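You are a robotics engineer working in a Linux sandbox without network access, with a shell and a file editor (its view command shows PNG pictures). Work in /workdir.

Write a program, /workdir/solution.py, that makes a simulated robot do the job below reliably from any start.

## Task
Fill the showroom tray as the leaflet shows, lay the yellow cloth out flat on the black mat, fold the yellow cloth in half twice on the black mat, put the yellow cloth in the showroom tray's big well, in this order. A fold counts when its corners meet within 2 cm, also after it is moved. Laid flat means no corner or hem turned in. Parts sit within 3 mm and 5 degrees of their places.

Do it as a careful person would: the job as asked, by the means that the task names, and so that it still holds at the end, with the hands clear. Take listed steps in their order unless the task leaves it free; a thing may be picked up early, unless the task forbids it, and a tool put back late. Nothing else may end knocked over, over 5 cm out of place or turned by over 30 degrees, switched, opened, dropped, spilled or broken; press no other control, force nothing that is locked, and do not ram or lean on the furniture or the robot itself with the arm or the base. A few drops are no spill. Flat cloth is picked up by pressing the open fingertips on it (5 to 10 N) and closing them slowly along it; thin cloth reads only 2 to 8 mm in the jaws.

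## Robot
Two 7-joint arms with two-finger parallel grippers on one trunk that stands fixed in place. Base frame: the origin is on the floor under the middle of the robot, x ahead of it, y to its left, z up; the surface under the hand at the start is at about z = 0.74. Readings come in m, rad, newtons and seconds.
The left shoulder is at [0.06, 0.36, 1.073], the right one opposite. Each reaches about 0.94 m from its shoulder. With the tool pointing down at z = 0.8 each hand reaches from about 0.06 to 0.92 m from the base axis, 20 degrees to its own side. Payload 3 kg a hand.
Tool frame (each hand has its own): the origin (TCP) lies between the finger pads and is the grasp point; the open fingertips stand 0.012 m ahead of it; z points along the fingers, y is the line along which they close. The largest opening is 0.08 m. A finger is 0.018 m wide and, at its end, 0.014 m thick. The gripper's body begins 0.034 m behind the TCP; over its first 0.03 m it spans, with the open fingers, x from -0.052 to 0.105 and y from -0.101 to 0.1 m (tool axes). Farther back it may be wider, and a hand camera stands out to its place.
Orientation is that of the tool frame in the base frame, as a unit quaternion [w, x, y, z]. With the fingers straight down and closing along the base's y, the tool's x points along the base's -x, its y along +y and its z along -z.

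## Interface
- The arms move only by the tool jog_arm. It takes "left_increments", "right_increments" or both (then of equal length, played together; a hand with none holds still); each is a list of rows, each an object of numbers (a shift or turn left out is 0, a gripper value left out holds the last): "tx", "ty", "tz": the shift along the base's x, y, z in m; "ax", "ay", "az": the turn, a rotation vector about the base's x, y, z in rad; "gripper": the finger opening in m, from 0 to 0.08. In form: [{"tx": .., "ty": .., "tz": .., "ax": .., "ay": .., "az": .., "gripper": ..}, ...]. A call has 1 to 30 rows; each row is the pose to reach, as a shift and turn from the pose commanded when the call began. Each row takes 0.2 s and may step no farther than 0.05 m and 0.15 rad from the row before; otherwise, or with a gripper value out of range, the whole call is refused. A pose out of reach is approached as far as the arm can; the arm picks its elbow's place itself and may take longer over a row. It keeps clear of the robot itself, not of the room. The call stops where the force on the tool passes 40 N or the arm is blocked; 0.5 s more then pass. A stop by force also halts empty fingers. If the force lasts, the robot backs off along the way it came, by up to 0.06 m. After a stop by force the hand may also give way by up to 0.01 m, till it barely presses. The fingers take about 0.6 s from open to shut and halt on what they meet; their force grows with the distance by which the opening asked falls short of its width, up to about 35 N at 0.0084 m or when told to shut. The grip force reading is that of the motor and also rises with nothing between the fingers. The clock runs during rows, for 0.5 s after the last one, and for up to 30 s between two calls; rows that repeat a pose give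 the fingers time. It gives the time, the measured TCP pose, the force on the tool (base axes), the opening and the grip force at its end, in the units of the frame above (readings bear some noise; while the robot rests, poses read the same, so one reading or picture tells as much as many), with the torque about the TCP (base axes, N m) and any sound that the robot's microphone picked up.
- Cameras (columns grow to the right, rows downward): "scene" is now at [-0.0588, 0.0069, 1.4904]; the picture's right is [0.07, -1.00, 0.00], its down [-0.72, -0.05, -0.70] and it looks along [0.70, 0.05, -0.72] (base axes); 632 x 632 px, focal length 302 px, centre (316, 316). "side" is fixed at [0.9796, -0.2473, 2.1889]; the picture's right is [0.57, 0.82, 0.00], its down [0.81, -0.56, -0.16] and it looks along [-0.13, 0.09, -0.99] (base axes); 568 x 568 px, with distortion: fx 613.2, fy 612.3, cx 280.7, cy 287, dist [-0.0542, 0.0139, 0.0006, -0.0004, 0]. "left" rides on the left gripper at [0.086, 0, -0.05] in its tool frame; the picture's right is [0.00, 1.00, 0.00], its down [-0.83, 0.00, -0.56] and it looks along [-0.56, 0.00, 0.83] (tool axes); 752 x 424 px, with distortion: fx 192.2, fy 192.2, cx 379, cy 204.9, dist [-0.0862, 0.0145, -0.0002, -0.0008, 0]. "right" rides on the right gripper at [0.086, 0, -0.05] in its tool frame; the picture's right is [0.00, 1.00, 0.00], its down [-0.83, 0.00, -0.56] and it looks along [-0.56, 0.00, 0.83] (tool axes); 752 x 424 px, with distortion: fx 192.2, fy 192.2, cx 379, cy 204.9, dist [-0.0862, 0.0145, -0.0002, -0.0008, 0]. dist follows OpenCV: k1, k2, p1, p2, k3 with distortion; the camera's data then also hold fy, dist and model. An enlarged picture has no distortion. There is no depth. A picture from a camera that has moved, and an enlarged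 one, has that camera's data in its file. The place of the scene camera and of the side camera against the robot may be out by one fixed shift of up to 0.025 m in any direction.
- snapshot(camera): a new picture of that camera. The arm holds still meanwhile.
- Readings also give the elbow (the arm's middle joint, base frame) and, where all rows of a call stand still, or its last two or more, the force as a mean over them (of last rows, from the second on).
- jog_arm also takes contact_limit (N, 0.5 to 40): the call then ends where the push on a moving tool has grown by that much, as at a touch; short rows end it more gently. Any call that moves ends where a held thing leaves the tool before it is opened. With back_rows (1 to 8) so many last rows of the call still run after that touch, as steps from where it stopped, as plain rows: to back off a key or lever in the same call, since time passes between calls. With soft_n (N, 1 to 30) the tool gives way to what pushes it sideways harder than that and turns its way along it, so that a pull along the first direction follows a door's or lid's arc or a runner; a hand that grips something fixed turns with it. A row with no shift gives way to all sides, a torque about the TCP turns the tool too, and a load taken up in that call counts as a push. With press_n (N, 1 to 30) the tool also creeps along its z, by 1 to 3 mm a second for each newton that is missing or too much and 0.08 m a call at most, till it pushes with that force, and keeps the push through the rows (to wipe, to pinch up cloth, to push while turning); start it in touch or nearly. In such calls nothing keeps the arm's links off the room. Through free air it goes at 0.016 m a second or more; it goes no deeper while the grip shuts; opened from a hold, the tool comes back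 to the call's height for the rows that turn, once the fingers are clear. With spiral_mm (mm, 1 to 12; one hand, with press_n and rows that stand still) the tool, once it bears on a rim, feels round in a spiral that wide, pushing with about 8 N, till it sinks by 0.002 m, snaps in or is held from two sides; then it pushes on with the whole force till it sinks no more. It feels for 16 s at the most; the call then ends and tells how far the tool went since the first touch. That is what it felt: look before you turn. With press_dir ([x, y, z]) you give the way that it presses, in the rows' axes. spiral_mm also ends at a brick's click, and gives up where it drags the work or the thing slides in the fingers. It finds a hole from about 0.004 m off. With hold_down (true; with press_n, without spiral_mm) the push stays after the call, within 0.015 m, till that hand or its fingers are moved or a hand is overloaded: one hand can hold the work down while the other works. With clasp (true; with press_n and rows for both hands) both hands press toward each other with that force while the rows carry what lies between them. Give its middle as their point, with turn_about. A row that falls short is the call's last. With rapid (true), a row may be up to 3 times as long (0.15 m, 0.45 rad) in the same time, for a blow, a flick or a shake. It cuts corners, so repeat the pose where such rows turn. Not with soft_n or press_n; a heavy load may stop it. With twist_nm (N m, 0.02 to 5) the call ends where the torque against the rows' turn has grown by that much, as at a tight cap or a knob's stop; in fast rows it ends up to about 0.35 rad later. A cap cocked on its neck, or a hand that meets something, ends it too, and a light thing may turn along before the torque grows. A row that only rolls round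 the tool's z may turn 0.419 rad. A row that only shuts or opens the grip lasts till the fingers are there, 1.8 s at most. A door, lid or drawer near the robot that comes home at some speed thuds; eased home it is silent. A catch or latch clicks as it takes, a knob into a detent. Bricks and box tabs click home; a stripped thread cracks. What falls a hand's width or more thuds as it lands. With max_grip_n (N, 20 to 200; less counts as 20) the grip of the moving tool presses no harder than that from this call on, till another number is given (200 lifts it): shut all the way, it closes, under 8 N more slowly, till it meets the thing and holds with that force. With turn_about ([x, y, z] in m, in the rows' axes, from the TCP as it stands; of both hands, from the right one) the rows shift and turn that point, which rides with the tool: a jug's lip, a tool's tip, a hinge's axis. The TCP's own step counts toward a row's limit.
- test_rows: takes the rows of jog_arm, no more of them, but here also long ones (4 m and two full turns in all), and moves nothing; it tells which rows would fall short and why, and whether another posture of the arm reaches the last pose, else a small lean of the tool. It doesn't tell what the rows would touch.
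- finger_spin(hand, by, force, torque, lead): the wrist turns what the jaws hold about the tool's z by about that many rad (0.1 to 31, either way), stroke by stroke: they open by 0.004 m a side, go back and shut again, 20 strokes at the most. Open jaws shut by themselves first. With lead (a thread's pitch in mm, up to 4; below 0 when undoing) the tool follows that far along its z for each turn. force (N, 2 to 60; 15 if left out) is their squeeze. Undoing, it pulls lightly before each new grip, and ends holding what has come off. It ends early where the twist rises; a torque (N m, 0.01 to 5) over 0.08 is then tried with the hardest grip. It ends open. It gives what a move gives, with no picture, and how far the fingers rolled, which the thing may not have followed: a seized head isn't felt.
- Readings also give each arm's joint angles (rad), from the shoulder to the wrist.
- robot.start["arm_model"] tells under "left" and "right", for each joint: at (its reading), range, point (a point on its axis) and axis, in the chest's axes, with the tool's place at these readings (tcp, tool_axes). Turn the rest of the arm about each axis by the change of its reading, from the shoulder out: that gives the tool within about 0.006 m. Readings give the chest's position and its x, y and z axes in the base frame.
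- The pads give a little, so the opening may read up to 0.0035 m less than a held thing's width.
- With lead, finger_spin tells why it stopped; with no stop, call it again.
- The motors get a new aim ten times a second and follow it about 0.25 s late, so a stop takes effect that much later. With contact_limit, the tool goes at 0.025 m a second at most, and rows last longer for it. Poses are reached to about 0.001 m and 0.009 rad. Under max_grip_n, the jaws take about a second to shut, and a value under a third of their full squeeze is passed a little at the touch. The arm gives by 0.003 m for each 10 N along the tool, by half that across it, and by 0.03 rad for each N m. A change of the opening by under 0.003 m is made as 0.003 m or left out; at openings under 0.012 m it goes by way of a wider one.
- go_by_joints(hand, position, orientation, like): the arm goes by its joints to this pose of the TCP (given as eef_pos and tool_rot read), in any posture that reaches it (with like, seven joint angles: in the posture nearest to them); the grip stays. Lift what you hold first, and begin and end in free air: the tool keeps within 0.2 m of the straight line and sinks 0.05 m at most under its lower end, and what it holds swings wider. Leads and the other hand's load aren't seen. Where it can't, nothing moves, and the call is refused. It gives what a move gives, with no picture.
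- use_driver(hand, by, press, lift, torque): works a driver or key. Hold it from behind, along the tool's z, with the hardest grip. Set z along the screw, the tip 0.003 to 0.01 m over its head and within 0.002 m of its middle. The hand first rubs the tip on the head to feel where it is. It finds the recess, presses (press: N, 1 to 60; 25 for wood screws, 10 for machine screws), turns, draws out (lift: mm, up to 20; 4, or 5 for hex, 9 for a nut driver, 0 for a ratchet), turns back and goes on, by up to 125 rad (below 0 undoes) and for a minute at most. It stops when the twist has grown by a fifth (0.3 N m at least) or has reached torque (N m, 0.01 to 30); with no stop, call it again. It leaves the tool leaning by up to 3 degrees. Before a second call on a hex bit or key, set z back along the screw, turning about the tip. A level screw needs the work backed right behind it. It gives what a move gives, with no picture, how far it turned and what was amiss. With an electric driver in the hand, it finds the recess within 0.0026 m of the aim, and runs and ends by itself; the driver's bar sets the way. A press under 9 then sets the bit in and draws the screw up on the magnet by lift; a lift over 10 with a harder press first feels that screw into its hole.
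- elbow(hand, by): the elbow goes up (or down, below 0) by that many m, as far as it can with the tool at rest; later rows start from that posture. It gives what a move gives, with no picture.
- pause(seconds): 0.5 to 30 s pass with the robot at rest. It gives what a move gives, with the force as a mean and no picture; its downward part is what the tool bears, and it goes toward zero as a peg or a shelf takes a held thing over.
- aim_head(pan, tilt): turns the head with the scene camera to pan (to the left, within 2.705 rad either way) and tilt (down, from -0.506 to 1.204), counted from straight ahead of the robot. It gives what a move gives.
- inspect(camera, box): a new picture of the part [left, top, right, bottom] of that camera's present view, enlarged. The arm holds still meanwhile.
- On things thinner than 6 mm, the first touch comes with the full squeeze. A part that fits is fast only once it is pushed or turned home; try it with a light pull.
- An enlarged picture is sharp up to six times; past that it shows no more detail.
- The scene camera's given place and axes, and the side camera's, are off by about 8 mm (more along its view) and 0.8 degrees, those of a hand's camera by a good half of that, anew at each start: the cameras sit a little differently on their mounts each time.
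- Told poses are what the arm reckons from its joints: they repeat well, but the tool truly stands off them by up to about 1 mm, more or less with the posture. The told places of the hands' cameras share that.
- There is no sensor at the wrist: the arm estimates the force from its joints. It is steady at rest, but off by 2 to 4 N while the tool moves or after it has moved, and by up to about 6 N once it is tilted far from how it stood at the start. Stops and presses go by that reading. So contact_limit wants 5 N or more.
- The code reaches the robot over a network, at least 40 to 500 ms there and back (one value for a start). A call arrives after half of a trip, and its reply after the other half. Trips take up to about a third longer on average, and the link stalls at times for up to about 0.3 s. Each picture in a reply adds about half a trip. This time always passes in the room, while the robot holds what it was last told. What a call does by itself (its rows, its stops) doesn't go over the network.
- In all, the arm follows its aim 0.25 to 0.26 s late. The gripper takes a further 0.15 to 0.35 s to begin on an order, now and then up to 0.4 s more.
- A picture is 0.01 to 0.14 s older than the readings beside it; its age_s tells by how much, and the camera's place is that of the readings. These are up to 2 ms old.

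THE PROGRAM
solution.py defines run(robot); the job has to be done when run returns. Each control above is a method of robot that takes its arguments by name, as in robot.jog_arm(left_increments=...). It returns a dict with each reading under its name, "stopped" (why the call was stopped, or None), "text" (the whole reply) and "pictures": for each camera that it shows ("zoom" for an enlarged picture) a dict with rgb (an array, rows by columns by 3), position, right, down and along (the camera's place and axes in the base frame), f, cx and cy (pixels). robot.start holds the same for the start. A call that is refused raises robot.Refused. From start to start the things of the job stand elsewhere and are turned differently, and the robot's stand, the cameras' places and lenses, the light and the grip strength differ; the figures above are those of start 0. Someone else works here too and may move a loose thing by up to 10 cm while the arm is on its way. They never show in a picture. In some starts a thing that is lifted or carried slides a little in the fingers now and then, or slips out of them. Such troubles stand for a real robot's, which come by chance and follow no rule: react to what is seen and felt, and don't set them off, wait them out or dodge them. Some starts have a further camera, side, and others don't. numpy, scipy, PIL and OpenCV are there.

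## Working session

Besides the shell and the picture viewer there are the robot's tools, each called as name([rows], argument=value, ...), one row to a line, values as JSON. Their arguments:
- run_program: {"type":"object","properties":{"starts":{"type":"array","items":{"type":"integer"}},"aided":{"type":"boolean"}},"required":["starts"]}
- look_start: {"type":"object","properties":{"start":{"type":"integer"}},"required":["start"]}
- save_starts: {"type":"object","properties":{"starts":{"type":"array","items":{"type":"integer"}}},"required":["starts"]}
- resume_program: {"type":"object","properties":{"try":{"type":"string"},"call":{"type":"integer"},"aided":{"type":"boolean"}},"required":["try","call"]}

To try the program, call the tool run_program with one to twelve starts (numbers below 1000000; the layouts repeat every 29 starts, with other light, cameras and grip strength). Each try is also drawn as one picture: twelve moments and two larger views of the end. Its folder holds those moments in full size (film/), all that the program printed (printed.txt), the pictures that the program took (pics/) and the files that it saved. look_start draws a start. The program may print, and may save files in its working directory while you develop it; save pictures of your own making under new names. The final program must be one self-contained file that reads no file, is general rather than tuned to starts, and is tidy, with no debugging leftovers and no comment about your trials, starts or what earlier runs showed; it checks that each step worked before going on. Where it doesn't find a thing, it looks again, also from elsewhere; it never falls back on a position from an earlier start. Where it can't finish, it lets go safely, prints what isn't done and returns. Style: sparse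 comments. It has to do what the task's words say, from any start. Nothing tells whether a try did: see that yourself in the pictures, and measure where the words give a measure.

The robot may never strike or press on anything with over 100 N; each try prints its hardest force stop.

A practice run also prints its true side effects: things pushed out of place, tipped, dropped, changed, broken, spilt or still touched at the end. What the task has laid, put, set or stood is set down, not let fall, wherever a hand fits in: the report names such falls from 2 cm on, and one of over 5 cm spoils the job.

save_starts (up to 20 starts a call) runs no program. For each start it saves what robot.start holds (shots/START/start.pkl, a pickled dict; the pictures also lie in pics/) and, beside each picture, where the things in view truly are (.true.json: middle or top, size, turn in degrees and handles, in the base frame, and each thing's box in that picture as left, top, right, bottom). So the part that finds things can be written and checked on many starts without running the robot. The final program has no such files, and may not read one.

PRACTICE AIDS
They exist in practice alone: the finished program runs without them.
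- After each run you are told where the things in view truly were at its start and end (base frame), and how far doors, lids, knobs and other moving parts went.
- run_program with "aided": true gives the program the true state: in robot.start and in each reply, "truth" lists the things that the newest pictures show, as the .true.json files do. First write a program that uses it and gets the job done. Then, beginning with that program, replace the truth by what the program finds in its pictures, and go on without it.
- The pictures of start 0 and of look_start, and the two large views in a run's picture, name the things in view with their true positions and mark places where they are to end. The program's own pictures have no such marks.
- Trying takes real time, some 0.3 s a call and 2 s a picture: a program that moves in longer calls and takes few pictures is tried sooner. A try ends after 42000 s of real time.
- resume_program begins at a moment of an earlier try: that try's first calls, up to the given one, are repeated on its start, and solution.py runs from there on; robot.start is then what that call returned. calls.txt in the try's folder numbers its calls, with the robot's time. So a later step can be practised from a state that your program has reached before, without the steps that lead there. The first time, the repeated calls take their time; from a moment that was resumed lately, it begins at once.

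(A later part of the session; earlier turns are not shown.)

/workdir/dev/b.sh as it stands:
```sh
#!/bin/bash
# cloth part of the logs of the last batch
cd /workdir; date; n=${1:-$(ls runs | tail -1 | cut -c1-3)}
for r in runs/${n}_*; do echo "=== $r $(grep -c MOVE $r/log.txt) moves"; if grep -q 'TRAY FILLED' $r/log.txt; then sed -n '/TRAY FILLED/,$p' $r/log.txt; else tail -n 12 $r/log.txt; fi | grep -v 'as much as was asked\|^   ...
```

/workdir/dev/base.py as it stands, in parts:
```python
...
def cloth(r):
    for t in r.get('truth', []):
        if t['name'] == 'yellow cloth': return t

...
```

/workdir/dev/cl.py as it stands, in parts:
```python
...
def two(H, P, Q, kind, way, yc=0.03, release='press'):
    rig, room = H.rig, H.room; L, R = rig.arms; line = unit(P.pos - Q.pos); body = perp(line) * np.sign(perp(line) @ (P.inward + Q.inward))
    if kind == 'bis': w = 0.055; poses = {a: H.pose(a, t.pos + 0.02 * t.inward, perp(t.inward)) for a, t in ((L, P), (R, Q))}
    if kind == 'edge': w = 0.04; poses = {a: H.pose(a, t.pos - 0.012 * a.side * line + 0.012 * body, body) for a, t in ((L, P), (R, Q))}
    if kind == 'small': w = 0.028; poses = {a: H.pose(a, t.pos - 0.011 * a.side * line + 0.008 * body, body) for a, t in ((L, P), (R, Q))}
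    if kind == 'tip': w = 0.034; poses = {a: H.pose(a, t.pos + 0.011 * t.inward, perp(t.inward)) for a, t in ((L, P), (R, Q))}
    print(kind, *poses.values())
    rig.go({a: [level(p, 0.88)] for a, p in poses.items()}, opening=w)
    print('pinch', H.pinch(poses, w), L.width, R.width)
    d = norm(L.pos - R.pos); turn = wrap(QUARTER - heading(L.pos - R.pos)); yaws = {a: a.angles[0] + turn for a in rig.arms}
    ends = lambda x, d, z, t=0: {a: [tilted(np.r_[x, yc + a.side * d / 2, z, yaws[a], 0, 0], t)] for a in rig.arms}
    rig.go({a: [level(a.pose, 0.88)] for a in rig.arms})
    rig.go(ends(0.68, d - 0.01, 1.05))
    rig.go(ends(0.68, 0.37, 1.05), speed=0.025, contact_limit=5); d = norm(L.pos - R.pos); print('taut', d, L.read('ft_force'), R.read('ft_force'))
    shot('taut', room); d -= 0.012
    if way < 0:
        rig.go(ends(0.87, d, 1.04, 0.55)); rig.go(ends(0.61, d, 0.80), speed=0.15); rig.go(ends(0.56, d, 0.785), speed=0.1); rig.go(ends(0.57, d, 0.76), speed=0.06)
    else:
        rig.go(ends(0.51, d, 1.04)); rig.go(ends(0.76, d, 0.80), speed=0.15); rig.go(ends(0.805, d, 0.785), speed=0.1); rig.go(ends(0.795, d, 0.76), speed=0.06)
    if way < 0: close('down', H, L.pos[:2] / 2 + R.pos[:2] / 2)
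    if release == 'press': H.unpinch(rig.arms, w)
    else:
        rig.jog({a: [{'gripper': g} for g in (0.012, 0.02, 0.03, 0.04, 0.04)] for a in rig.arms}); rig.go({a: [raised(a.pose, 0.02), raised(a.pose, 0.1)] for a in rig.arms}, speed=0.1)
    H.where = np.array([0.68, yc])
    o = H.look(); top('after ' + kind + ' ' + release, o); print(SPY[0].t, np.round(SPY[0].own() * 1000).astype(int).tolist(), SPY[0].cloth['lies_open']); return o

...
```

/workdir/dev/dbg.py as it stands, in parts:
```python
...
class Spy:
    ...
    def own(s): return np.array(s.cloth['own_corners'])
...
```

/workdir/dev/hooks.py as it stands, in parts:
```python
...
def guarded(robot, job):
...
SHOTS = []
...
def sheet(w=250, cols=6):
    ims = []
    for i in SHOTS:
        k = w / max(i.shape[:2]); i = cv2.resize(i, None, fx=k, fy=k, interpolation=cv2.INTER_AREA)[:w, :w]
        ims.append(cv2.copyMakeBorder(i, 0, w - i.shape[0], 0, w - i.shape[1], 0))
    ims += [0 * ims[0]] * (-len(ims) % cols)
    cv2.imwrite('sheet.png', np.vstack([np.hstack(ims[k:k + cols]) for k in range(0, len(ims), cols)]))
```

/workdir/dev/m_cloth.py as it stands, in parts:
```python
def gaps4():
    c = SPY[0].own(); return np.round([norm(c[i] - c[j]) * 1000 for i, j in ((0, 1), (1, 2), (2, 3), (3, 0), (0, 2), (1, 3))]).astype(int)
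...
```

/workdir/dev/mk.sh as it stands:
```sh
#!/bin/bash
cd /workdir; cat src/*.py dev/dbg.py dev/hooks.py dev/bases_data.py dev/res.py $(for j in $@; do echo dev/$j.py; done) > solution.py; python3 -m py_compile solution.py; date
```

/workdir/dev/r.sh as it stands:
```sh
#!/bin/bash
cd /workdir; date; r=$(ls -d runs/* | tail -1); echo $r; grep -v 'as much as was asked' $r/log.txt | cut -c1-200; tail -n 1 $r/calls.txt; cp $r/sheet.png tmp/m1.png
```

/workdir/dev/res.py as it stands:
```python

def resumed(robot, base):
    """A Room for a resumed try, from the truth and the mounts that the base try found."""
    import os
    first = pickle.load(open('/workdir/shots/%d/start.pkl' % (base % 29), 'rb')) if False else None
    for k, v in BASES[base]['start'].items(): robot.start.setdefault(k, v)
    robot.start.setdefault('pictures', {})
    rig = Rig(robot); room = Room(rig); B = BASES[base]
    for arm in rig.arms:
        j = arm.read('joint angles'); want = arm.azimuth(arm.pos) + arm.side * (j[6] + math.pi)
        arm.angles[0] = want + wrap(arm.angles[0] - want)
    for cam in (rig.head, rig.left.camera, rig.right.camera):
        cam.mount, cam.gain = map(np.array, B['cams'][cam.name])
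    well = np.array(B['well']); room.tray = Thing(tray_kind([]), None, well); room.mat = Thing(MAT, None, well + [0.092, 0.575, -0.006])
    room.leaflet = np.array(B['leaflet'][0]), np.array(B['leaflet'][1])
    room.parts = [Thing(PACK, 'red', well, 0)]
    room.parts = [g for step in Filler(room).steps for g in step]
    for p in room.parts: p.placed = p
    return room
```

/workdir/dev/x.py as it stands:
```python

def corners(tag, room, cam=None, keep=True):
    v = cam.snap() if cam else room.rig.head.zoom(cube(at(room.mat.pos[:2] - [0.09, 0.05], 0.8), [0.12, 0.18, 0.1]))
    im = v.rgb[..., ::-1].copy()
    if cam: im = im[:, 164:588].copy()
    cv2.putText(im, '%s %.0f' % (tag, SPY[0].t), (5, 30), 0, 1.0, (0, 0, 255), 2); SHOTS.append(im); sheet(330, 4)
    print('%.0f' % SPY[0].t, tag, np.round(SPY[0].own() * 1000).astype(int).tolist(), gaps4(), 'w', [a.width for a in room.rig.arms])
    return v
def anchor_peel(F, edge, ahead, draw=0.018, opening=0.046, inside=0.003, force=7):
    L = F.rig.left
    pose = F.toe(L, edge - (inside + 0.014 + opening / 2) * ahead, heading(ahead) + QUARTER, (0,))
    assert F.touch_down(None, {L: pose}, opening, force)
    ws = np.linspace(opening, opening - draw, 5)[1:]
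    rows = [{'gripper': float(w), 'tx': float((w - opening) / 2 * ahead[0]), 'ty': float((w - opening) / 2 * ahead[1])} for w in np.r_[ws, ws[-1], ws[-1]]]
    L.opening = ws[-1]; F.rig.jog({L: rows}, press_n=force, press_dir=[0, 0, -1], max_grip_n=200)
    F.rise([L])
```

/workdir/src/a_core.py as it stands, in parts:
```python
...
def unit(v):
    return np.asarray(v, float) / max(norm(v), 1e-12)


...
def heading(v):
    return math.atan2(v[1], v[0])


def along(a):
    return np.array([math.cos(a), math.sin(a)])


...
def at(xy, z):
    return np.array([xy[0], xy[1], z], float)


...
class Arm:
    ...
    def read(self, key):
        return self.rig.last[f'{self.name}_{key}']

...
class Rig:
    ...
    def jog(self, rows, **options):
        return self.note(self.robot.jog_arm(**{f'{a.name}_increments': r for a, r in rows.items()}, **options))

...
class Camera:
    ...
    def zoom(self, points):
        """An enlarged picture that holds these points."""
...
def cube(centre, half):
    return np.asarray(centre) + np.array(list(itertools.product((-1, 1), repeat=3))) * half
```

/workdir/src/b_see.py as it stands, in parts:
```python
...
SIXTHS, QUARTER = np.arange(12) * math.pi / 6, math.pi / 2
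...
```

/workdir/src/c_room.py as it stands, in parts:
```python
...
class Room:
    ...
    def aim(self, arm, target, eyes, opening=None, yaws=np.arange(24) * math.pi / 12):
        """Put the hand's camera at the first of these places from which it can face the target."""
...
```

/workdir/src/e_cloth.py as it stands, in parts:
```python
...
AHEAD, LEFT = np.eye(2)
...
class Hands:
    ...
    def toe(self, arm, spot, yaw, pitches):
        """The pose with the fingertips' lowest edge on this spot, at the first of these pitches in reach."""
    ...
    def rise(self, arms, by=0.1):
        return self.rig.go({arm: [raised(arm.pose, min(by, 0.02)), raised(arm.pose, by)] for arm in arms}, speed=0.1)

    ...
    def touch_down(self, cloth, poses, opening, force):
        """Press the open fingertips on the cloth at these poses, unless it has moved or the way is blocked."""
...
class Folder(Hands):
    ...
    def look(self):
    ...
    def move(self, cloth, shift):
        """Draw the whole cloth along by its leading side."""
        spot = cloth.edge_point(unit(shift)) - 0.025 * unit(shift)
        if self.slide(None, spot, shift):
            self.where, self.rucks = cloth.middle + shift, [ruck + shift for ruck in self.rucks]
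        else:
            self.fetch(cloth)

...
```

resume_program(try="045_start101", call=394, aided=true)

```text
start 101: the program ran to its end; ended at 858 s after 37 calls; force stops 0; side effects: none; picture: runs/046_start101/film.png
truly, at the start (base frame, m): small cleaner bottle middle [0.621, -0.054, 0.78], turned 127.0 degrees; round watch charger middle [0.776, -0.05, 0.746], turned -115.0 degrees; green watch head middle [0.676, -0.255, 0.745], turned -96.0 degrees; green strap pack middle [0.536, -0.237, 0.772], turned -166.0 degrees; round watch charger middle [0.689, -0.026, 0.746], turned -85.0 degrees; purple watch head middle [0.82, -0.216, 0.745], turned 52.0 degrees; purple strap pack middle [0.69, -0.082, 0.772], turned 6.0 degrees; round watch charger middle [0.747, -0.227, 0.746], turned 96.0 degrees; orange watch head middle [0.67, -0.164, 0.745], turned -96.0 degrees; orange strap pack middle [0.849, -0.054, 0.772], turned 22.0 degrees; round watch charger middle [0.856, -0.138, 0.746], turned -130.0 degrees; red watch head middle [0.564, -0.166, 0.745], turned -177.0 degrees; red strap pack middle [0.582, -0.116, 0.772], turned -7.0 degrees; yellow cloth middle [0.736, 0.245, 0.759], its own corners [[0.75, 0.33, 0.743], [0.72, 0.248, 0.743], [0.691, 0.119, 0.743], [0.673, 0.286, 0.75]], 27% lying open; black mat top [0.73, 0.19, 0.742], turned -90.0 degrees; showroom tray's big well top [0.638, -0.385, 0.748], turned -90.0 degrees
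truly, at the end (base frame, m): small cleaner bottle middle [0.848, -0.525, 0.788], turned 128.0 degrees; round watch charger middle [0.848, -0.475, 0.754], turned -145.0 degrees; green watch head middle [0.77, -0.332, 0.753], turned -90.0 degrees; green strap pack middle [0.573, -0.52, 0.78], turned -90.0 degrees; round watch charger middle [0.848, -0.375, 0.754], turned -25.0 degrees; purple watch head middle [0.769, -0.394, 0.753], turned -90.0 degrees; purple strap pack middle [0.618, -0.52, 0.78], turned -90.0 degrees; round watch charger middle [0.848, -0.324, 0.754], turned 107.0 degrees; orange watch head middle [0.77, -0.455, 0.753], turned -90.0 degrees; orange strap pack middle [0.662, -0.519, 0.78], turned 90.0 degrees; round watch charger middle [0.848, -0.425, 0.754], turned 155.0 degrees; red watch head middle [0.77, -0.518, 0.753], turned -90.0 degrees; red strap pack middle [0.707, -0.52, 0.78], turned -90.0 degrees; yellow cloth middle [0.634, 0.153, 0.75], its own corners [[0.698, 0.219, 0.743], [0.701, 0.206, 0.746], [0.691, 0.21, 0.743], [0.701, 0.216, 0.743]], 25% lying open; black mat top [0.73, 0.19, 0.742], turned -90.0 degrees; showroom tray's big well top [0.638, -0.385, 0.748], turned -90.0 degrees
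None
```

```bash
cd /workdir && dev/r.sh
```

```text
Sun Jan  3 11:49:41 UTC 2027
runs/046_start101
792 LOOK f1 55% at [632 161] sides [140 277 136 278] diag [310 310] dent 5 bulge 8 | open 0.5 gaps [  6 270   3 275 276 269] top 0.753
edge [0.704  0.1613] [0.566  0.1621]
811 LOOK f1 54% at [632 162] sides [137 275 134 281] diag [312 306] dent 1 bulge 6 | open 0.5 gaps [ 15 251   9 275 266 260] top 0.755
edge [0.7005 0.1618] [0.5643 0.1619]
811 peeled [[697, 300, 743], [697, 285, 744], [699, 34, 744], [698, 25, 743]] [ 15 251   9 275 266 260] w [0.0799, 0.0249]
831   pinched 0.0024 0.0018
True
831 pinched [[701, 281, 743], [700, 267, 744], [695, 45, 744], [700, 42, 743]] [ 14 222   6 239 236 225] w [0.0024, 0.0018]
833 35 [[701, 275, 743], [701, 260, 744], [696, 51, 744], [701, 48, 743]] [ 15 209   6 227 224 212] w [0.0024, 0.0018]
836 up [[696, 176, 762], [691, 192, 788], [689, 155, 766], [699, 155, 762]] [31 43 11 21 22 46] w [0.0024, 0.0018]
836 up [[696, 175, 762], [689, 192, 786], [689, 155, 766], [699, 155, 762]] [30 42 11 20 22 45] w [0.0024, 0.0018]
843 laid [[699, 218, 743], [701, 205, 746], [691, 210, 743], [701, 216, 743]] [13 12 12  3 11 11] w [0.0024, 0.0018]
857 LOOK f1 28% at [634 151] sides [127 138 133 132] diag [184 191] dent 0 bulge 12 | open 0.25 gaps [14 11 12  4 11 10] top 0.768
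857 end [[698, 219, 743], [701, 206, 746], [691, 210, 743], [701, 216, 743]] [14 11 12  4 11 10] w [0.0799, 0.0246]
431 857.6 s inspect
```

View /workdir/tmp/m1.png

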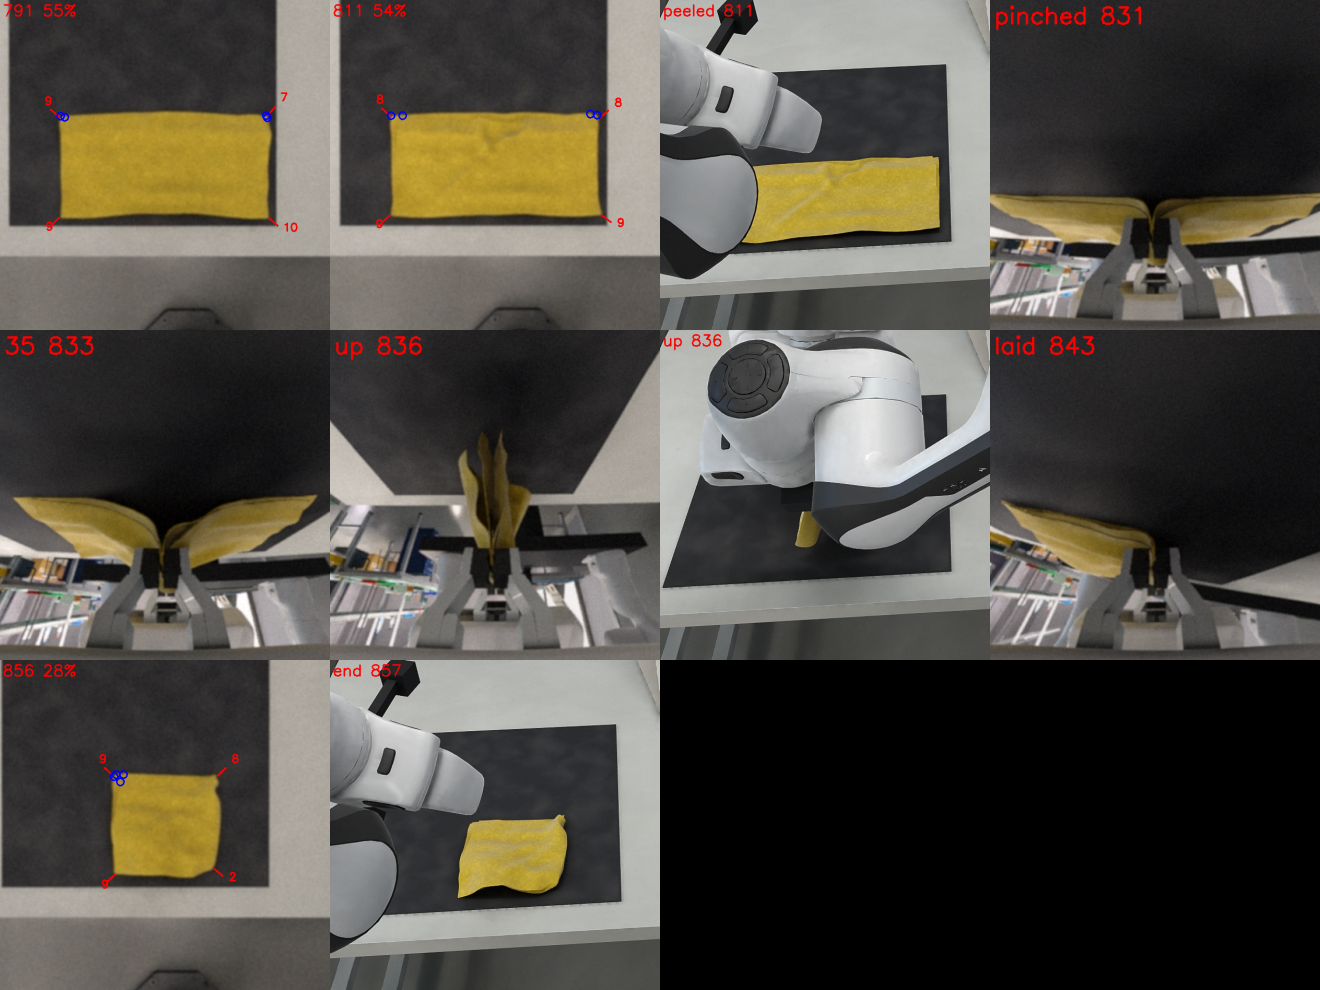

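```bash
cd /workdir && dev/b.sh 045 | sed -n '/045_start102/,/045_start103/p;/045_start104/,$p' | grep -v 'pinched 0.00[12]' | cut -c1-150
```

```text
=== runs/045_start102 18 moves
585 TRAY FILLED
591 LOOK f0 31% at [719 340] sides [ 40 223  88 236] diag [228 246] dent 6 bulge 41 | open 0.27 gaps [ 93 133 179  64 224  72] top 0.796
591   out of reach 0.75 [0.6786 0.3417] [0.6986 0.2397]
591  > move [-0.04  -0.305]
621 LOOK f0 37% at [655 104] sides [ 75 284  67 256] diag [252 304] dent 23 bulge 52 | open 0.35 gaps [ 87 228 222 137 314  94] top 0.791
621   pair 1.65 [0.6159 0.1572] [ 0.6468 -0.0255] -1.0
651   taut 0.184 0.208 0.48 1
676 LOOK f0 70% at [717  60] sides [198 234 237 253] diag [298 352] dent 31 bulge 15 | open 0.67 gaps [233 192 212 251 350 270] top 0.769
676   out of reach 1.38 [0.7078 0.1795] [0.8471 0.0255]
676  > move [-0.038 -0.025]
708 LOOK f0 69% at [684  40] sides [192 239 207 263] diag [297 343] dent 29 bulge 13 | open 0.67 gaps [218 208 188 253 341 267] top 0.769
708  > move [0.06 0.  ]
724 LOOK f0 73% at [707  38] sides [199 249 218 266] diag [295 364] dent 22 bulge 17 | open 0.7 gaps [239 205 198 260 365 262] top 0.767
724   out of reach 2.23 [0.6913 0.1574] [0.8461 0.0072]
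724   pair 2.07 [0.5447 0.0704] [ 0.718  -0.0788] -1.0
754   taut 0.244 0.172 0.57 -1
778 LOOK f0 73% at [650  17] sides [187 267 228 275] diag [315 365] dent 23 bulge 12 | open 0.71 gaps [126 263 217 268 367 241] top 0.765
778   pair 3.92 [0.7394 0.115 ] [ 0.7145 -0.1118] 1.0
803   taut 0.231 0.24 0.85 1
829 LOOK f0 86% at [662  32] sides [249 240 235 268] diag [329 370] dent 13 bulge 11 | open 0.81 gaps [228 267 201 216 355 284] top 0.761
829   pair 3.6 [0.5727 0.1602] [ 0.5671 -0.0709] -1.0
867   taut 0.237 0.24 0.84 -1
894 LOOK f0 77% at [608 299] sides [208 272 205 244] diag [326 335] dent 8 bulge 12 | open 0.72 gaps [225 261 194 269 346 329] top 0.763
894  > move [0.121 0.   ]
   [905.3] stopped in row 8 (left hand): the force on the tool passed its limit at 40 N (the readings are from after the stop); the commanded pose is 
914 LOOK f0 76% at [610 299] sides [207 272 196 251] diag [325 334] dent 9 bulge 12 | open 0.72 gaps [225 261 194 269 346 329] top 0.763
914  > move [0.12 0.  ]
932 LOOK f0 99% at [694 299] sides [274 266 253 267] diag [363 385] dent 16 bulge 15 | open 0.92 gaps [271 266 242 269 383 357] top 0.763
932   pair 3.45 [0.5834 0.4229] [0.5822 0.1913] -1.0
960   taut 0.233 0.236 0.84 -1
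984 LOOK f0 78% at [608 305] sides [208 271 185 265] diag [321 342] dent 17 bulge 22 | open 0.74 gaps [225 261 205 269 357 325] top 0.763
984  > move [0.118 0.   ]
   [993.0] stopped in row 7 (left hand): the force on the tool passed its limit at 40 N (the readings are from after the stop); the commanded pose is 
1001 LOOK f0 77% at [609 305] sides [209 269 182 266] diag [321 341] dent 18 bulge 23 | open 0.75 gaps [227 260 205 268 356 325] top 0.763
1001  > move [0.115 0.   ]
   [1011.0] stopped in row 10 (left hand): the force on the tool passed its limit at 52 N (the readings are from after the stop); the commanded pose i
1019 LOOK f0 77% at [610 305] sides [207 269 183 266] diag [320 341] dent 18 bulge 22 | open 0.75 gaps [227 260 205 268 356 325] top 0.763
1019  > move [0.114 0.   ]
1037 LOOK f0 99% at [696 306] sides [274 266 246 269] diag [359 386] dent 18 bulge 19 | open 0.93 gaps [271 262 236 268 381 352] top 0.763
front 0.5086699529221087 mat [0.7287 0.3402 0.7422]
<run_path>.Trouble: limit
=== runs/045_start103 11 moves
=== runs/045_start104 18 moves
636 TRAY FILLED
645 LOOK f0 31% at [721 187] sides [ 64 242  36 249] diag [238 262] dent 3 bulge 53 | open 0.27 gaps [ 79 149 141 116 228  57] top 0.807
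645   out of reach 2.78 [0.6808 0.2151] [0.7272 0.0873]
645  > move [-0.043 -0.157]
668 LOOK f0 32% at [705  71] sides [ 62 288  40 279] diag [283 293] dent 7 bulge 59 | open 0.3 gaps [ 67 238  72 230 290 172] top 0.787
668   pair 2.75 [0.6432 0.0601] [ 0.6912 -0.0378] -1.0
696   taut 0.109 0.248 0.47 -1
   [702.2] right hand out of reach, approached as far as the arm can: row 21 (row 21: the arm is stretched; short by 0.003 m and 0.017 rad)
702   carry failed None 0.0024 0.0018
   [704.8] right hand out of reach, approached as far as the arm can: row 7 (row 7: joint 2, 7 at its end (1 is at the shoulder); short by 0.002 m and
   [705.8] right hand out of reach, approached as far as the arm can: row 1 (row 1: joint 4, 7 at its end (1 is at the shoulder); short by 0.012 m and
   [706.8] right hand out of reach, approached as far as the arm can: row 1 (row 1: joint 2, 4, 7 at its end (1 is at the shoulder); short by 0.023 m 
   [713.2] right hand out of reach, approached as far as the arm can: row 1 (row 1: joint 3, 4 at its end (1 is at the shoulder); short by 0.037 m and
736 LOOK f0 19% at [838 194] sides [147  76 159  72] diag [168 171] dent 13 bulge 27 | open 0.19 gaps [ 77 116 119  41 149  72] top 0.811
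736   out of reach 1.18 [0.8036 0.2487] [0.8734 0.1364]
736  > move [-0.16  -0.164]
769 LOOK f0 42% at [728 103] sides [ 85 218 124 214] diag [264 212] dent 15 bulge 62 | open 0.36 gaps [ 81 138 155 209 175 231] top 0.79
769   pair 2.59 [0.7514 0.1888] [0.6243 0.0544] -1.0
795   taut 0.173 0.236 0.65 1
822 LOOK f0 71% at [696  50] sides [202 249 210 208] diag [298 316] dent 15 bulge 22 | open 0.66 gaps [247 211 177 174 275 291] top 0.768
822   out of reach 2.7 [0.6912 0.1822] [0.8318 0.0134]
822  > move [-0.018 -0.02 ]
851 LOOK f0 80% at [678  41] sides [199 257 218 237] diag [313 333] dent 3 bulge 26 | open 0.75 gaps [258 211 214 202 297 328] top 0.769
851   pair 1.71 [0.5495 0.0749] [ 0.6796 -0.0781] -1.0
878   pinched 0.0 0.0021
905 LOOK f0 78% at [676  40] sides [189 264 207 241] diag [313 328] dent 2 bulge 18 | open 0.74 gaps [264 195 217 195 288 328] top 0.766
905   out of reach 2.14 [0.6818 0.1736] [ 0.8003 -0.0219]
905   pair 1.6 [0.5513 0.0848] [ 0.6742 -0.0831] -1.0
930   pinched 0.0007 0.0024
948 LOOK f0 76% at [676  39] sides [189 264 200 240] diag [315 322] dent 3 bulge 19 | open 0.72 gaps [267 190 213 186 284 322] top 0.763
948   out of reach 2.84 [0.6841 0.1738] [ 0.7959 -0.0259]
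948   pair 2.24 [0.5574 0.0887] [ 0.6738 -0.0869] -1.0
968   pinched 0.0 0.0021
986 LOOK f0 75% at [676  38] sides [188 264 194 241] diag [313 320] dent 7 bulge 21 | open 0.71 gaps [267 164 212 181 263 321] top 0.764
986   out of reach 2.8 [0.6812 0.1716] [ 0.794  -0.0277]
986   pair 2.59 [0.5601 0.0943] [ 0.6696 -0.0846] -1.0
1011   pinched 0.0 0.0024
1030 LOOK f0 71% at [670  34] sides [168 263 192 242] diag [308 310] dent 5 bulge 21 | open 0.67 gaps [265 148 212 177 258 312] top 0.766
1030   pair 2.34 [0.6847 0.1638] [ 0.7748 -0.0449] 1.0
1059   taut 0.229 0.232 0.77 1
1084 LOOK f0 89% at [673  37] sides [240 270 225 263] diag [349 357] dent 6 bulge 12 | open 0.82 gaps [265 216 257 200 333 335] top 0.767
1084   pair 2.77 [0.5931 0.1545] [ 0.5768 -0.0692] -1.0
1109   taut 0.226 0.24 0.87 1
1130 LOOK f0 81% at [611 162] sides [207 277 208 268] diag [346 339] dent 5 bulge 8 | open 0.76 gaps [268 217 258 224 344 343] top 0.757
1130  > move [0.117 0.   ]
1148 LOOK f0 105% at [695 161] sides [272 273 266 269] diag [388 376] dent 4 bulge 10 | open 0.98 gaps [267 270 258 255 376 367] top 0.757
1148  > fold_once
1188 LOOK f1 55% at [632 160] sides [138 281 137 272] diag [309 309] dent 4 bulge 9 | open 0.5 gaps [269   4 262  20 273 258] top 0.758
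front 0.5103409656052966 mat [0.7283 0.1902 0.7423]
<run_path>.Trouble: limit
=== runs/045_start105 20 moves
736 TRAY FILLED
746 LOOK f0 29% at [773 241] sides [ 61 234  44 261] diag [240 264] dent 1 bulge 61 | open 0.24 gaps [ 94 154 152 124 238 105] top 0.813
746   out of reach 3.02 [0.8116 0.349 ] [0.7436 0.1388]
746  > move [-0.093 -0.211]
783 LOOK f0 31% at [752 169] sides [ 61 261  70 255] diag [254 278] dent 15 bulge 43 | open 0.29 gaps [ 68 214  57 217 266 173] top 0.789
783   pair 2.11 [0.788  0.2902] [0.7304 0.0582] -1.0
822   taut 0.312 0.12 0.33 -1
845 LOOK f0 58% at [637  29] sides [ 64 352  21 343] diag [337 362] dent 2 bulge 130 | open 0.56 gaps [243 199 170 209 362  74] top 0.767
845   pair 1.56 [0.7173 0.0562] [ 0.6245 -0.1192] 1.0
868   pinched 0.0086 0.0018
   [871.0] stopped in row 5 (left hand): the held thing left the tool; the commanded pose is now the measured one
871   carry failed stopped in row 5 (left hand): the held thing left the tool; the commanded pose is now the measured one 0.0 0.0018
894 LOOK f0 26% at [724 -42] sides [118 157  78 157] diag [209 155] dent 9 bulge 30 | open 0.24 gaps [58 49 28 84 78 35] top 0.793
894   out of reach 1.68 [ 0.7934 -0.0092] [ 0.7114 -0.0976]
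894  > move [-0.044  0.072]
920 LOOK f0 29% at [688  10] sides [157 157 131 106] diag [218 161] dent 6 bulge 21 | open 0.28 gaps [ 66  82 125 135  77  70] top 0.775
920   pair 2.25 [0.6025 0.0258] [ 0.696  -0.0541] -1.0
   [940.8] stopped in row 6 (right hand): the held thing left the tool; the commanded pose is now the measured one
955   taut 0.145 0.084 0.18 -1
   [960.8] right hand out of reach, approached as far as the arm can: row 21 (row 21: the arm is stretched; short by 0.014 m and 0.087 rad)
961   carry failed None 0.002 0.002
   [963.3] right hand out of reach, approached as far as the arm can: row 7 (row 7: joint 2, 7 at its end (1 is at the shoulder); short by 0.003 m and
   [964.3] right hand out of reach, approached as far as the arm can: row 1 (row 1: joint 2, 4 at its end (1 is at the shoulder); short by 0.015 m and
   [965.4] right hand out of reach, approached as far as the arm can: row 1 (row 1: joint 2, 4 at its end (1 is at the shoulder); short by 0.021 m and
   [969.1] right hand out of reach, approached as far as the arm can: row 3 (row 3: joint 2, 4 at its end (1 is at the shoulder); short by 0.02 m and 
   [970.4] right hand out of reach, approached as far as the arm can: row 1 (row 1: joint 2, 4 at its end (1 is at the shoulder); short by 0.035 m and
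989 LOOK f0 32% at [842 197] sides [146 235  45 207] diag [201 266] dent 12 bulge 24 | open 0.3 gaps [ 37 152 199  19 188  51] top 0.774
989   out of reach 2.13 [0.7514 0.2673] [0.855  0.1311]
989  > move [-0.163 -0.167]
1023 LOOK f0 36% at [691  38] sides [224 133 259  48] diag [284 222] dent 12 bulge 32 | open 0.33 gaps [ 65 159 201  64 188  45] top 0.778
1023   pair 1.48 [0.5989 0.1106] [ 0.702  -0.0274] -1.0
   [1042.9] stopped in row 7 (right hand): the held thing left the tool; the commanded pose is now the measured one
1052   taut 0.171 0.116 0.19 -1
   [1057.4] right hand out of reach, approached as far as the arm can: row 20 (row 20: the arm is stretched; short by 0.014 m and 0.087 rad)
1057   carry failed None 0.002 0.0026
   [1059.7] right hand out of reach, approached as far as the arm can: row 7 (row 7: joint 2, 7 at its end (1 is at the shoulder); short by 0.002 m an
   [1065.2] stopped in row 10 (right hand): the force on the tool passed its limit at 156 N (the readings are from after the stop); the commanded pose
1086 LOOK f0 35% at [740 -55] sides [243 131 245  27] diag [259 243] dent 25 bulge 35 | open 0.34 gaps [ 53 117 220  86 164 130] top 0.783
1086   pair 2.4 [ 0.6324 -0.0193] [ 0.8014 -0.1262] -1.0
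1115   taut 0.219 0.164 0.45 1
1139 LOOK f0 70% at [686  37] sides [219 253 143 260] diag [300 323] dent 12 bulge 23 | open 0.67 gaps [232 122 257 193 309 264] top 0.775
1139   pair 2.76 [0.7147 0.1483] [ 0.7846 -0.0572] 1.0
1164   taut 0.234 0.212 0.76 1
   [1177.0] right hand out of reach, approached as far as the arm can: row 5 (row 5: the arm is stretched; short by 0.001 m and 0.0 rad)
1188 LOOK f0 88% at [708  46] sides [247 277 204 272] diag [343 366] dent 5 bulge 16 | open 0.82 gaps [243 181 267 231 346 306] top 0.756
1188   pair 3.9 [0.6427 0.1765] [ 0.6041 -0.056 ] -1.0
1217   taut 0.231 0.236 0.81 -1
1241 LOOK f0 89% at [623 208] sides [244 276 210 275] diag [348 365] dent 6 bulge 22 | open 0.85 gaps [253 184 272 224 349 313] top 0.754
1241  > move [0.093 0.   ]
1258 LOOK f0 102% at [699 207] sides [271 275 229 269] diag [361 377] dent 2 bulge 25 | open 0.95 gaps [248 222 266 271 371 338] top 0.755
1258   pair 2.69 [0.5951 0.3224] [0.5928 0.0872] -1.0
1283   taut 0.232 0.232 0.81 1
1308 LOOK f0 90% at [621 215] sides [245 276 206 269] diag [350 357] dent 7 bulge 23 | open 0.84 gaps [252 202 267 223 356 313] top 0.768
1308  > move [0.094 0.   ]
1328 LOOK f0 101% at [685 215] sides [273 274 231 270] diag [362 378] dent 1 bulge 24 | open 0.95 gaps [249 221 268 271 372 339] top 0.756
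front 0.5417529042037271 mat [0.7298 0.2406 0.7422]
<run_path>.Trouble: limit
```

View /workdir/runs/045_start102/sheet.png

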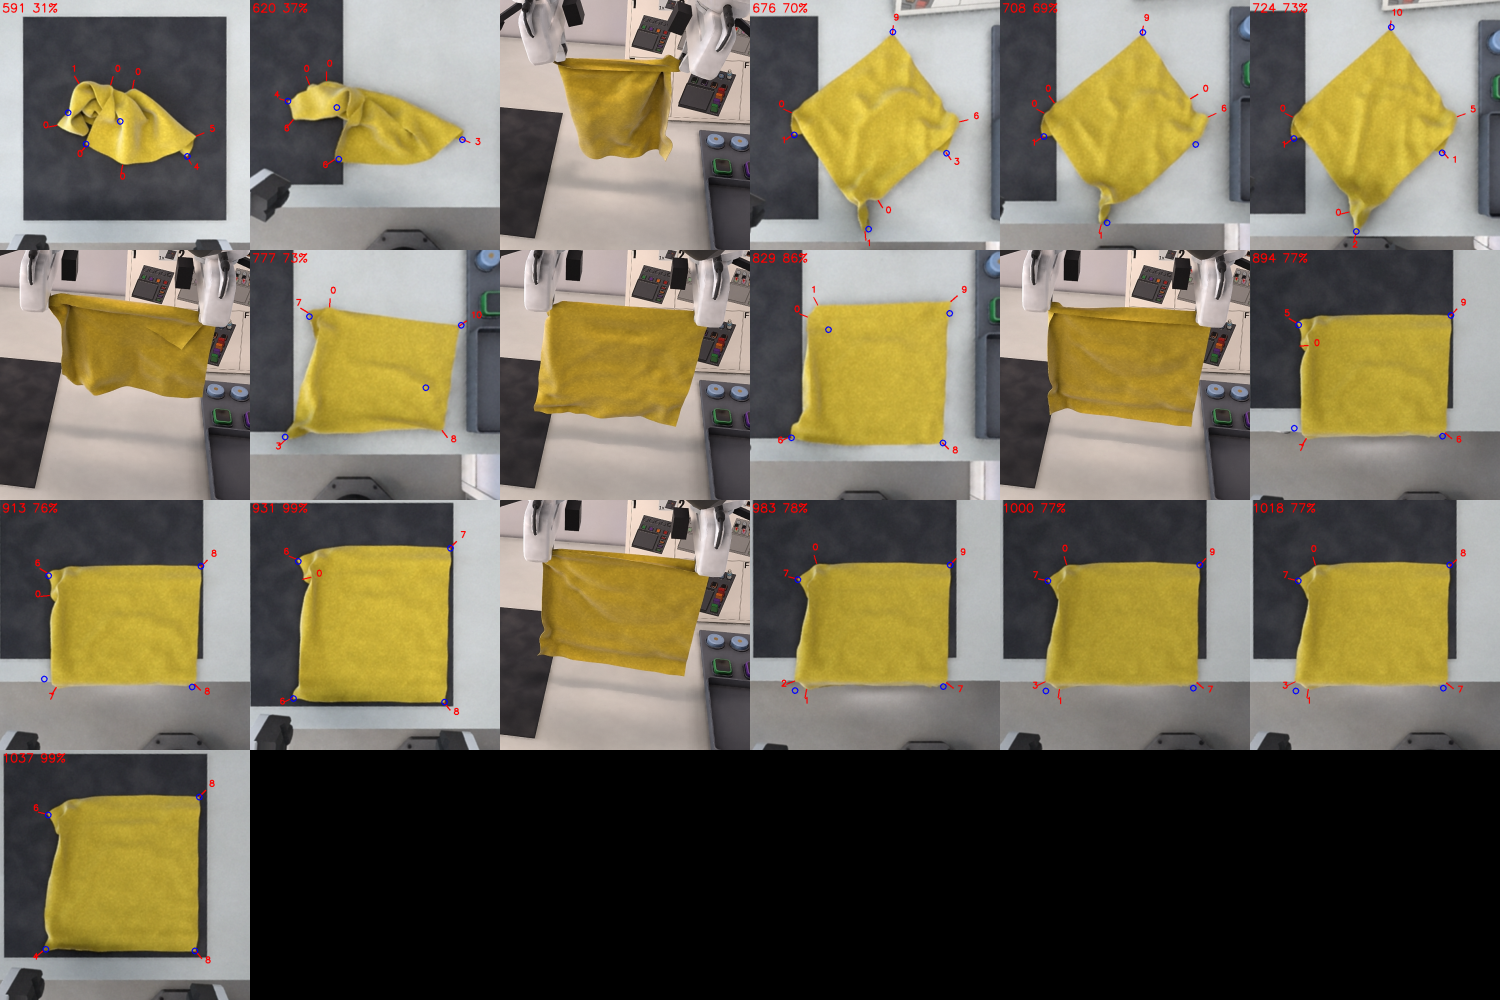

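View /workdir/runs/045_start104/sheet.png

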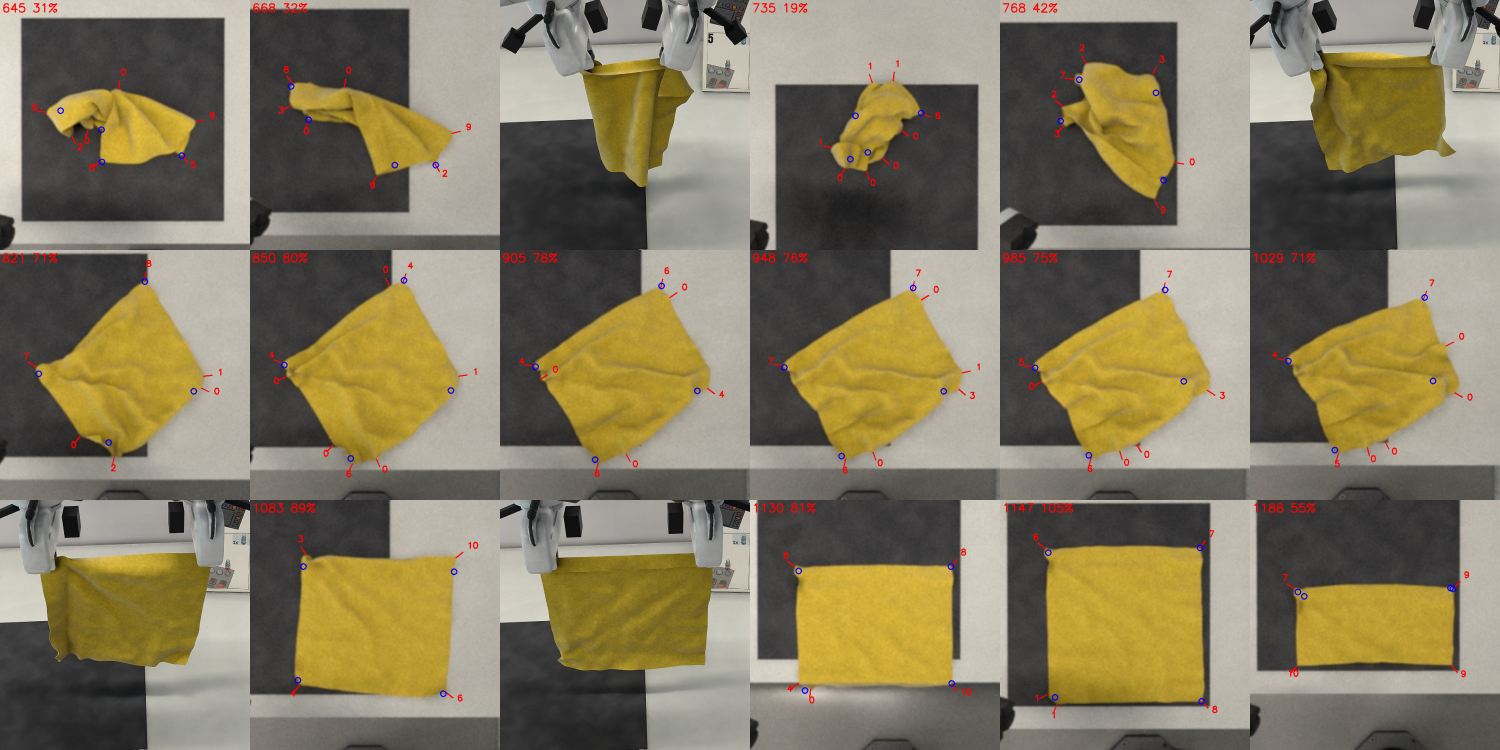

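View /workdir/runs/045_start105/sheet.png

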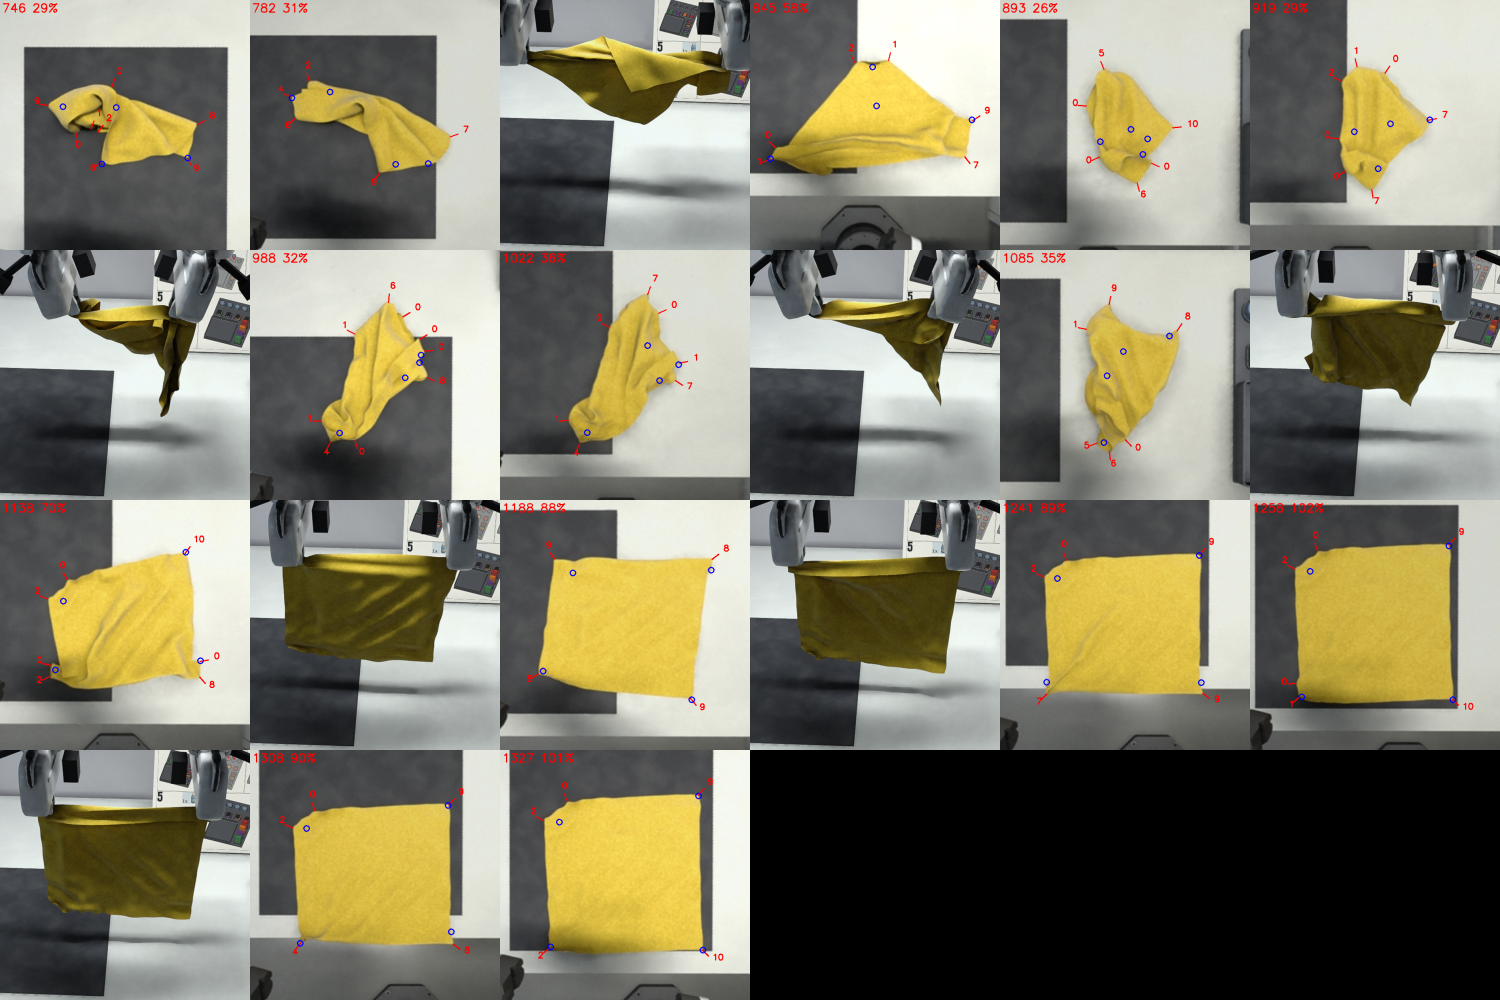

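```bash
cd /workdir && grep 'passed its limit' runs/045_start102/log.txt | cut -c1-330; awk '$2>892 && $2<916' runs/045_start102/calls.txt | tr '\n' ';'; echo; awk '$2>983 && $2<1032' runs/045_start102/calls.txt | tr '\n' ';'; echo; grep -v 'as much as was asked' runs/045_start103/log.txt | tail -n 22 | cut -c1-220; ls runs/045_start102 runs/045_start102/film
```

```text
   [905.3] stopped in row 8 (left hand): the force on the tool passed its limit at 40 N (the readings are from after the stop); the commanded pose is now the measured one
   [993.0] stopped in row 7 (left hand): the force on the tool passed its limit at 40 N (the readings are from after the stop); the commanded pose is now the measured one
   [1011.0] stopped in row 10 (left hand): the force on the tool passed its limit at 52 N (the readings are from after the stop); the commanded pose is now the measured one
430 894.0 s jog_arm;431 894.3 s inspect;432 897.6 s jog_arm;433 899.5 s jog_arm;434 901.2 s jog_arm;435 903.0 s jog_arm;436 905.3 s jog_arm;437 907.1 s jog_arm;438 909.1 s jog_arm;439 911.8 s jog_arm;440 912.1 s inspect;441 913.9 s jog_arm;442 914.2 s inspect;
470 983.5 s jog_arm;471 983.8 s inspect;472 986.4 s jog_arm;473 987.5 s jog_arm;474 989.1 s jog_arm;475 990.9 s jog_arm;476 993.0 s jog_arm;477 994.8 s jog_arm;478 996.8 s jog_arm;479 998.9 s jog_arm;480 999.2 s inspect;481 1000.9 s jog_arm;482 1001.2 s inspect;483 1003.5 s jog_arm;484 1004.9 s jog_arm;485 1006.5 s jog_arm;486 1008.3 s jog_arm;487 1011.0 s jog_arm;488 1012.8 s jog_arm;489 1014.8 s jog_arm;490 1016.9 s jog_arm;491 1017.1 s inspect;492 1018.9 s jog_arm;493 1019.2 s inspect;494 1022.3 s jog_arm;495 1023.5 s jog_arm;496 1025.9 s jog_arm;497 1027.7 s jog_arm;498 1031.2 s jog_arm;
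341   down: [0.8 0. ] err [0.3 0.3 0.3] yaw 0 tilt 0/0 s0.78 true-goal [-1.1 -0.1 -0.3] 139.0
341 MOVE right purple watch head [ 0.6546 -0.0841] yaw -1.3 pitch 0.5 0.5 -> [ 0.7701 -0.4471  0.7683 -4.7128]
   [361.6] heard: thud | stopped in row 6 (right hand): the held thing left the tool; the commanded pose is now the measured one
362   carry failed purple watch head 0.0261 stopped in row 6 (right hand): the held thing left the tool; the commanded pose is now the measured one
Traceback (most recent call last):
  File "solution.py", line 2090, in guarded
    end = job(robot)
  File "solution.py", line 2170, in job
    rig = Rig(robot); room = Room(rig); fill_tray(room)
                                        ~~~~~~~~~^^^^^^
  File "solution.py", line 2014, in fill_tray
    Filler(room).fill()
    ~~~~~~~~~~~~~~~~~^^
  File "solution.py", line 1514, in fill
    self.make(move)
    ~~~~~~~~~^^^^^^
  File "solution.py", line 1449, in make
    self.refind([part])
    ~~~~~~~~~~~^^^^^^^^
  File "solution.py", line 1353, in refind
    raise Trouble('not found: ' + ', '.join(str(Thing(kind, colour, UP)) for kind, colour in missing))
<run_path>.Trouble: not found: purple watch head
runs/045_start102:
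base.pkl
calls.txt
film
film.png
log.txt
pics
printed.txt
sheet.png
solution.py
views.pkl

runs/045_start102/film:
00_0s.png
01_40s.png
02_86s.png
03_126s.png
04_182s.png
05_258s.png
06_331s.png
07_458s.png
08_633s.png
09_788s.png
10_922s.png
11_1038s.png
```

```bash
cd /workdir && cat >> dev/x.py <<'E'
def verbose(rig):
    plain = rig.jog
    def f(rows, **o):
        r = plain(rows, **o)
        if VERB[0]:
            for a in rows: print('      %.1f' % r['time_s'], a.name, len(rows[a]), o.get('press_n', ''), a.pos, np.round(a.angles, 2), 'F', a.read('ft_force'), 'J', np.round(a.read('joint angles'), 2), r['text'][-160:].replace('\n', '|') if r['stopped'] else '')
        return r
    rig.jog = f
VERB = [True]
def peek(tag, F, arm, spot, yaw, half=0.04):
    room = F.room; t = at(spot, F.surface)
    room.aim(arm, t, [t + at(0.07 * along(yaw), 0.15), t + [0, 0, 0.17]], 0.08)
    v = arm.camera.zoom(cube(t, [half, half, 0.005])); im = v.rgb[..., ::-1].copy(); h, w = im.shape[:2]; im = im[:, (w - h) // 2:(w + h) // 2].copy()
    cv2.putText(im, '%s %.0f' % (tag, SPY[0].t), (5, 30), 0, 1.0, (0, 0, 255), 2); SHOTS.append(im); sheet(330, 4)
    print('%.0f' % SPY[0].t, tag, np.round(SPY[0].own() * 1000).astype(int).tolist(), gaps4(), SPY[0].cloth['top_z'])
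def iron(F, arm, start, way, force=7, sweep=0.066):
    pose = min((F.toe(arm, start, heading(way) + s * QUARTER, (0,)) for s in (1, -1)), key=lambda p: 9 if p is None else abs(p[3] - arm.angles[0]))
    if not F.touch_down(None, {arm: pose}, 0.012, force): return print('no touch')
    ws = np.r_[np.linspace(0.012, 0.012 + sweep, 12)[1:], 0.012 + sweep, 0.012 + sweep]
    rows = [{'gripper': float(w), 'tx': float((w - 0.012) / 2 * way[0]), 'ty': float((w - 0.012) / 2 * way[1])} for w in ws]
    arm.opening = ws[-1]; F.rig.jog({arm: rows}, press_n=force, press_dir=[0, 0, -1], max_grip_n=200); F.rise([arm])
E
cat > dev/k3.py <<'E'

def job(robot):
    room = resumed(robot, 102); F = Folder(room); rig = room.rig; L, R = rig.arms; F.where = np.array([0.608, 0.299]); verbose(rig)
    for _ in range(4):
        VERB[0] = False; cloth = F.look(); VERB[0] = True
        if cloth.middle[0] > 0.67: break
        F.move(cloth, 0.12 * AHEAD)
    VERB[0] = False
    c = cloth.corners[2]; print(c)
    peek('a', F, L, c, 3.0); peek('b', F, L, c, 1.5)
    way = unit([1, 1]); iron(F, L, c - 0.075 * way, way); peek('diag', F, L, c, 1.5)
    way = AHEAD; iron(F, L, c - 0.07 * way - 0.015 * LEFT, way); peek('ahead', F, L, c, 1.5)
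    way = LEFT; iron(F, L, c - 0.07 * way - 0.015 * AHEAD, way); peek('left', F, L, c, 1.5)
    F.look(); sheet(330, 4)
def run(robot): guarded(robot, job)
E
dev/mk.sh m_cloth x k3
```

```text
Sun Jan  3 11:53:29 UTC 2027
```

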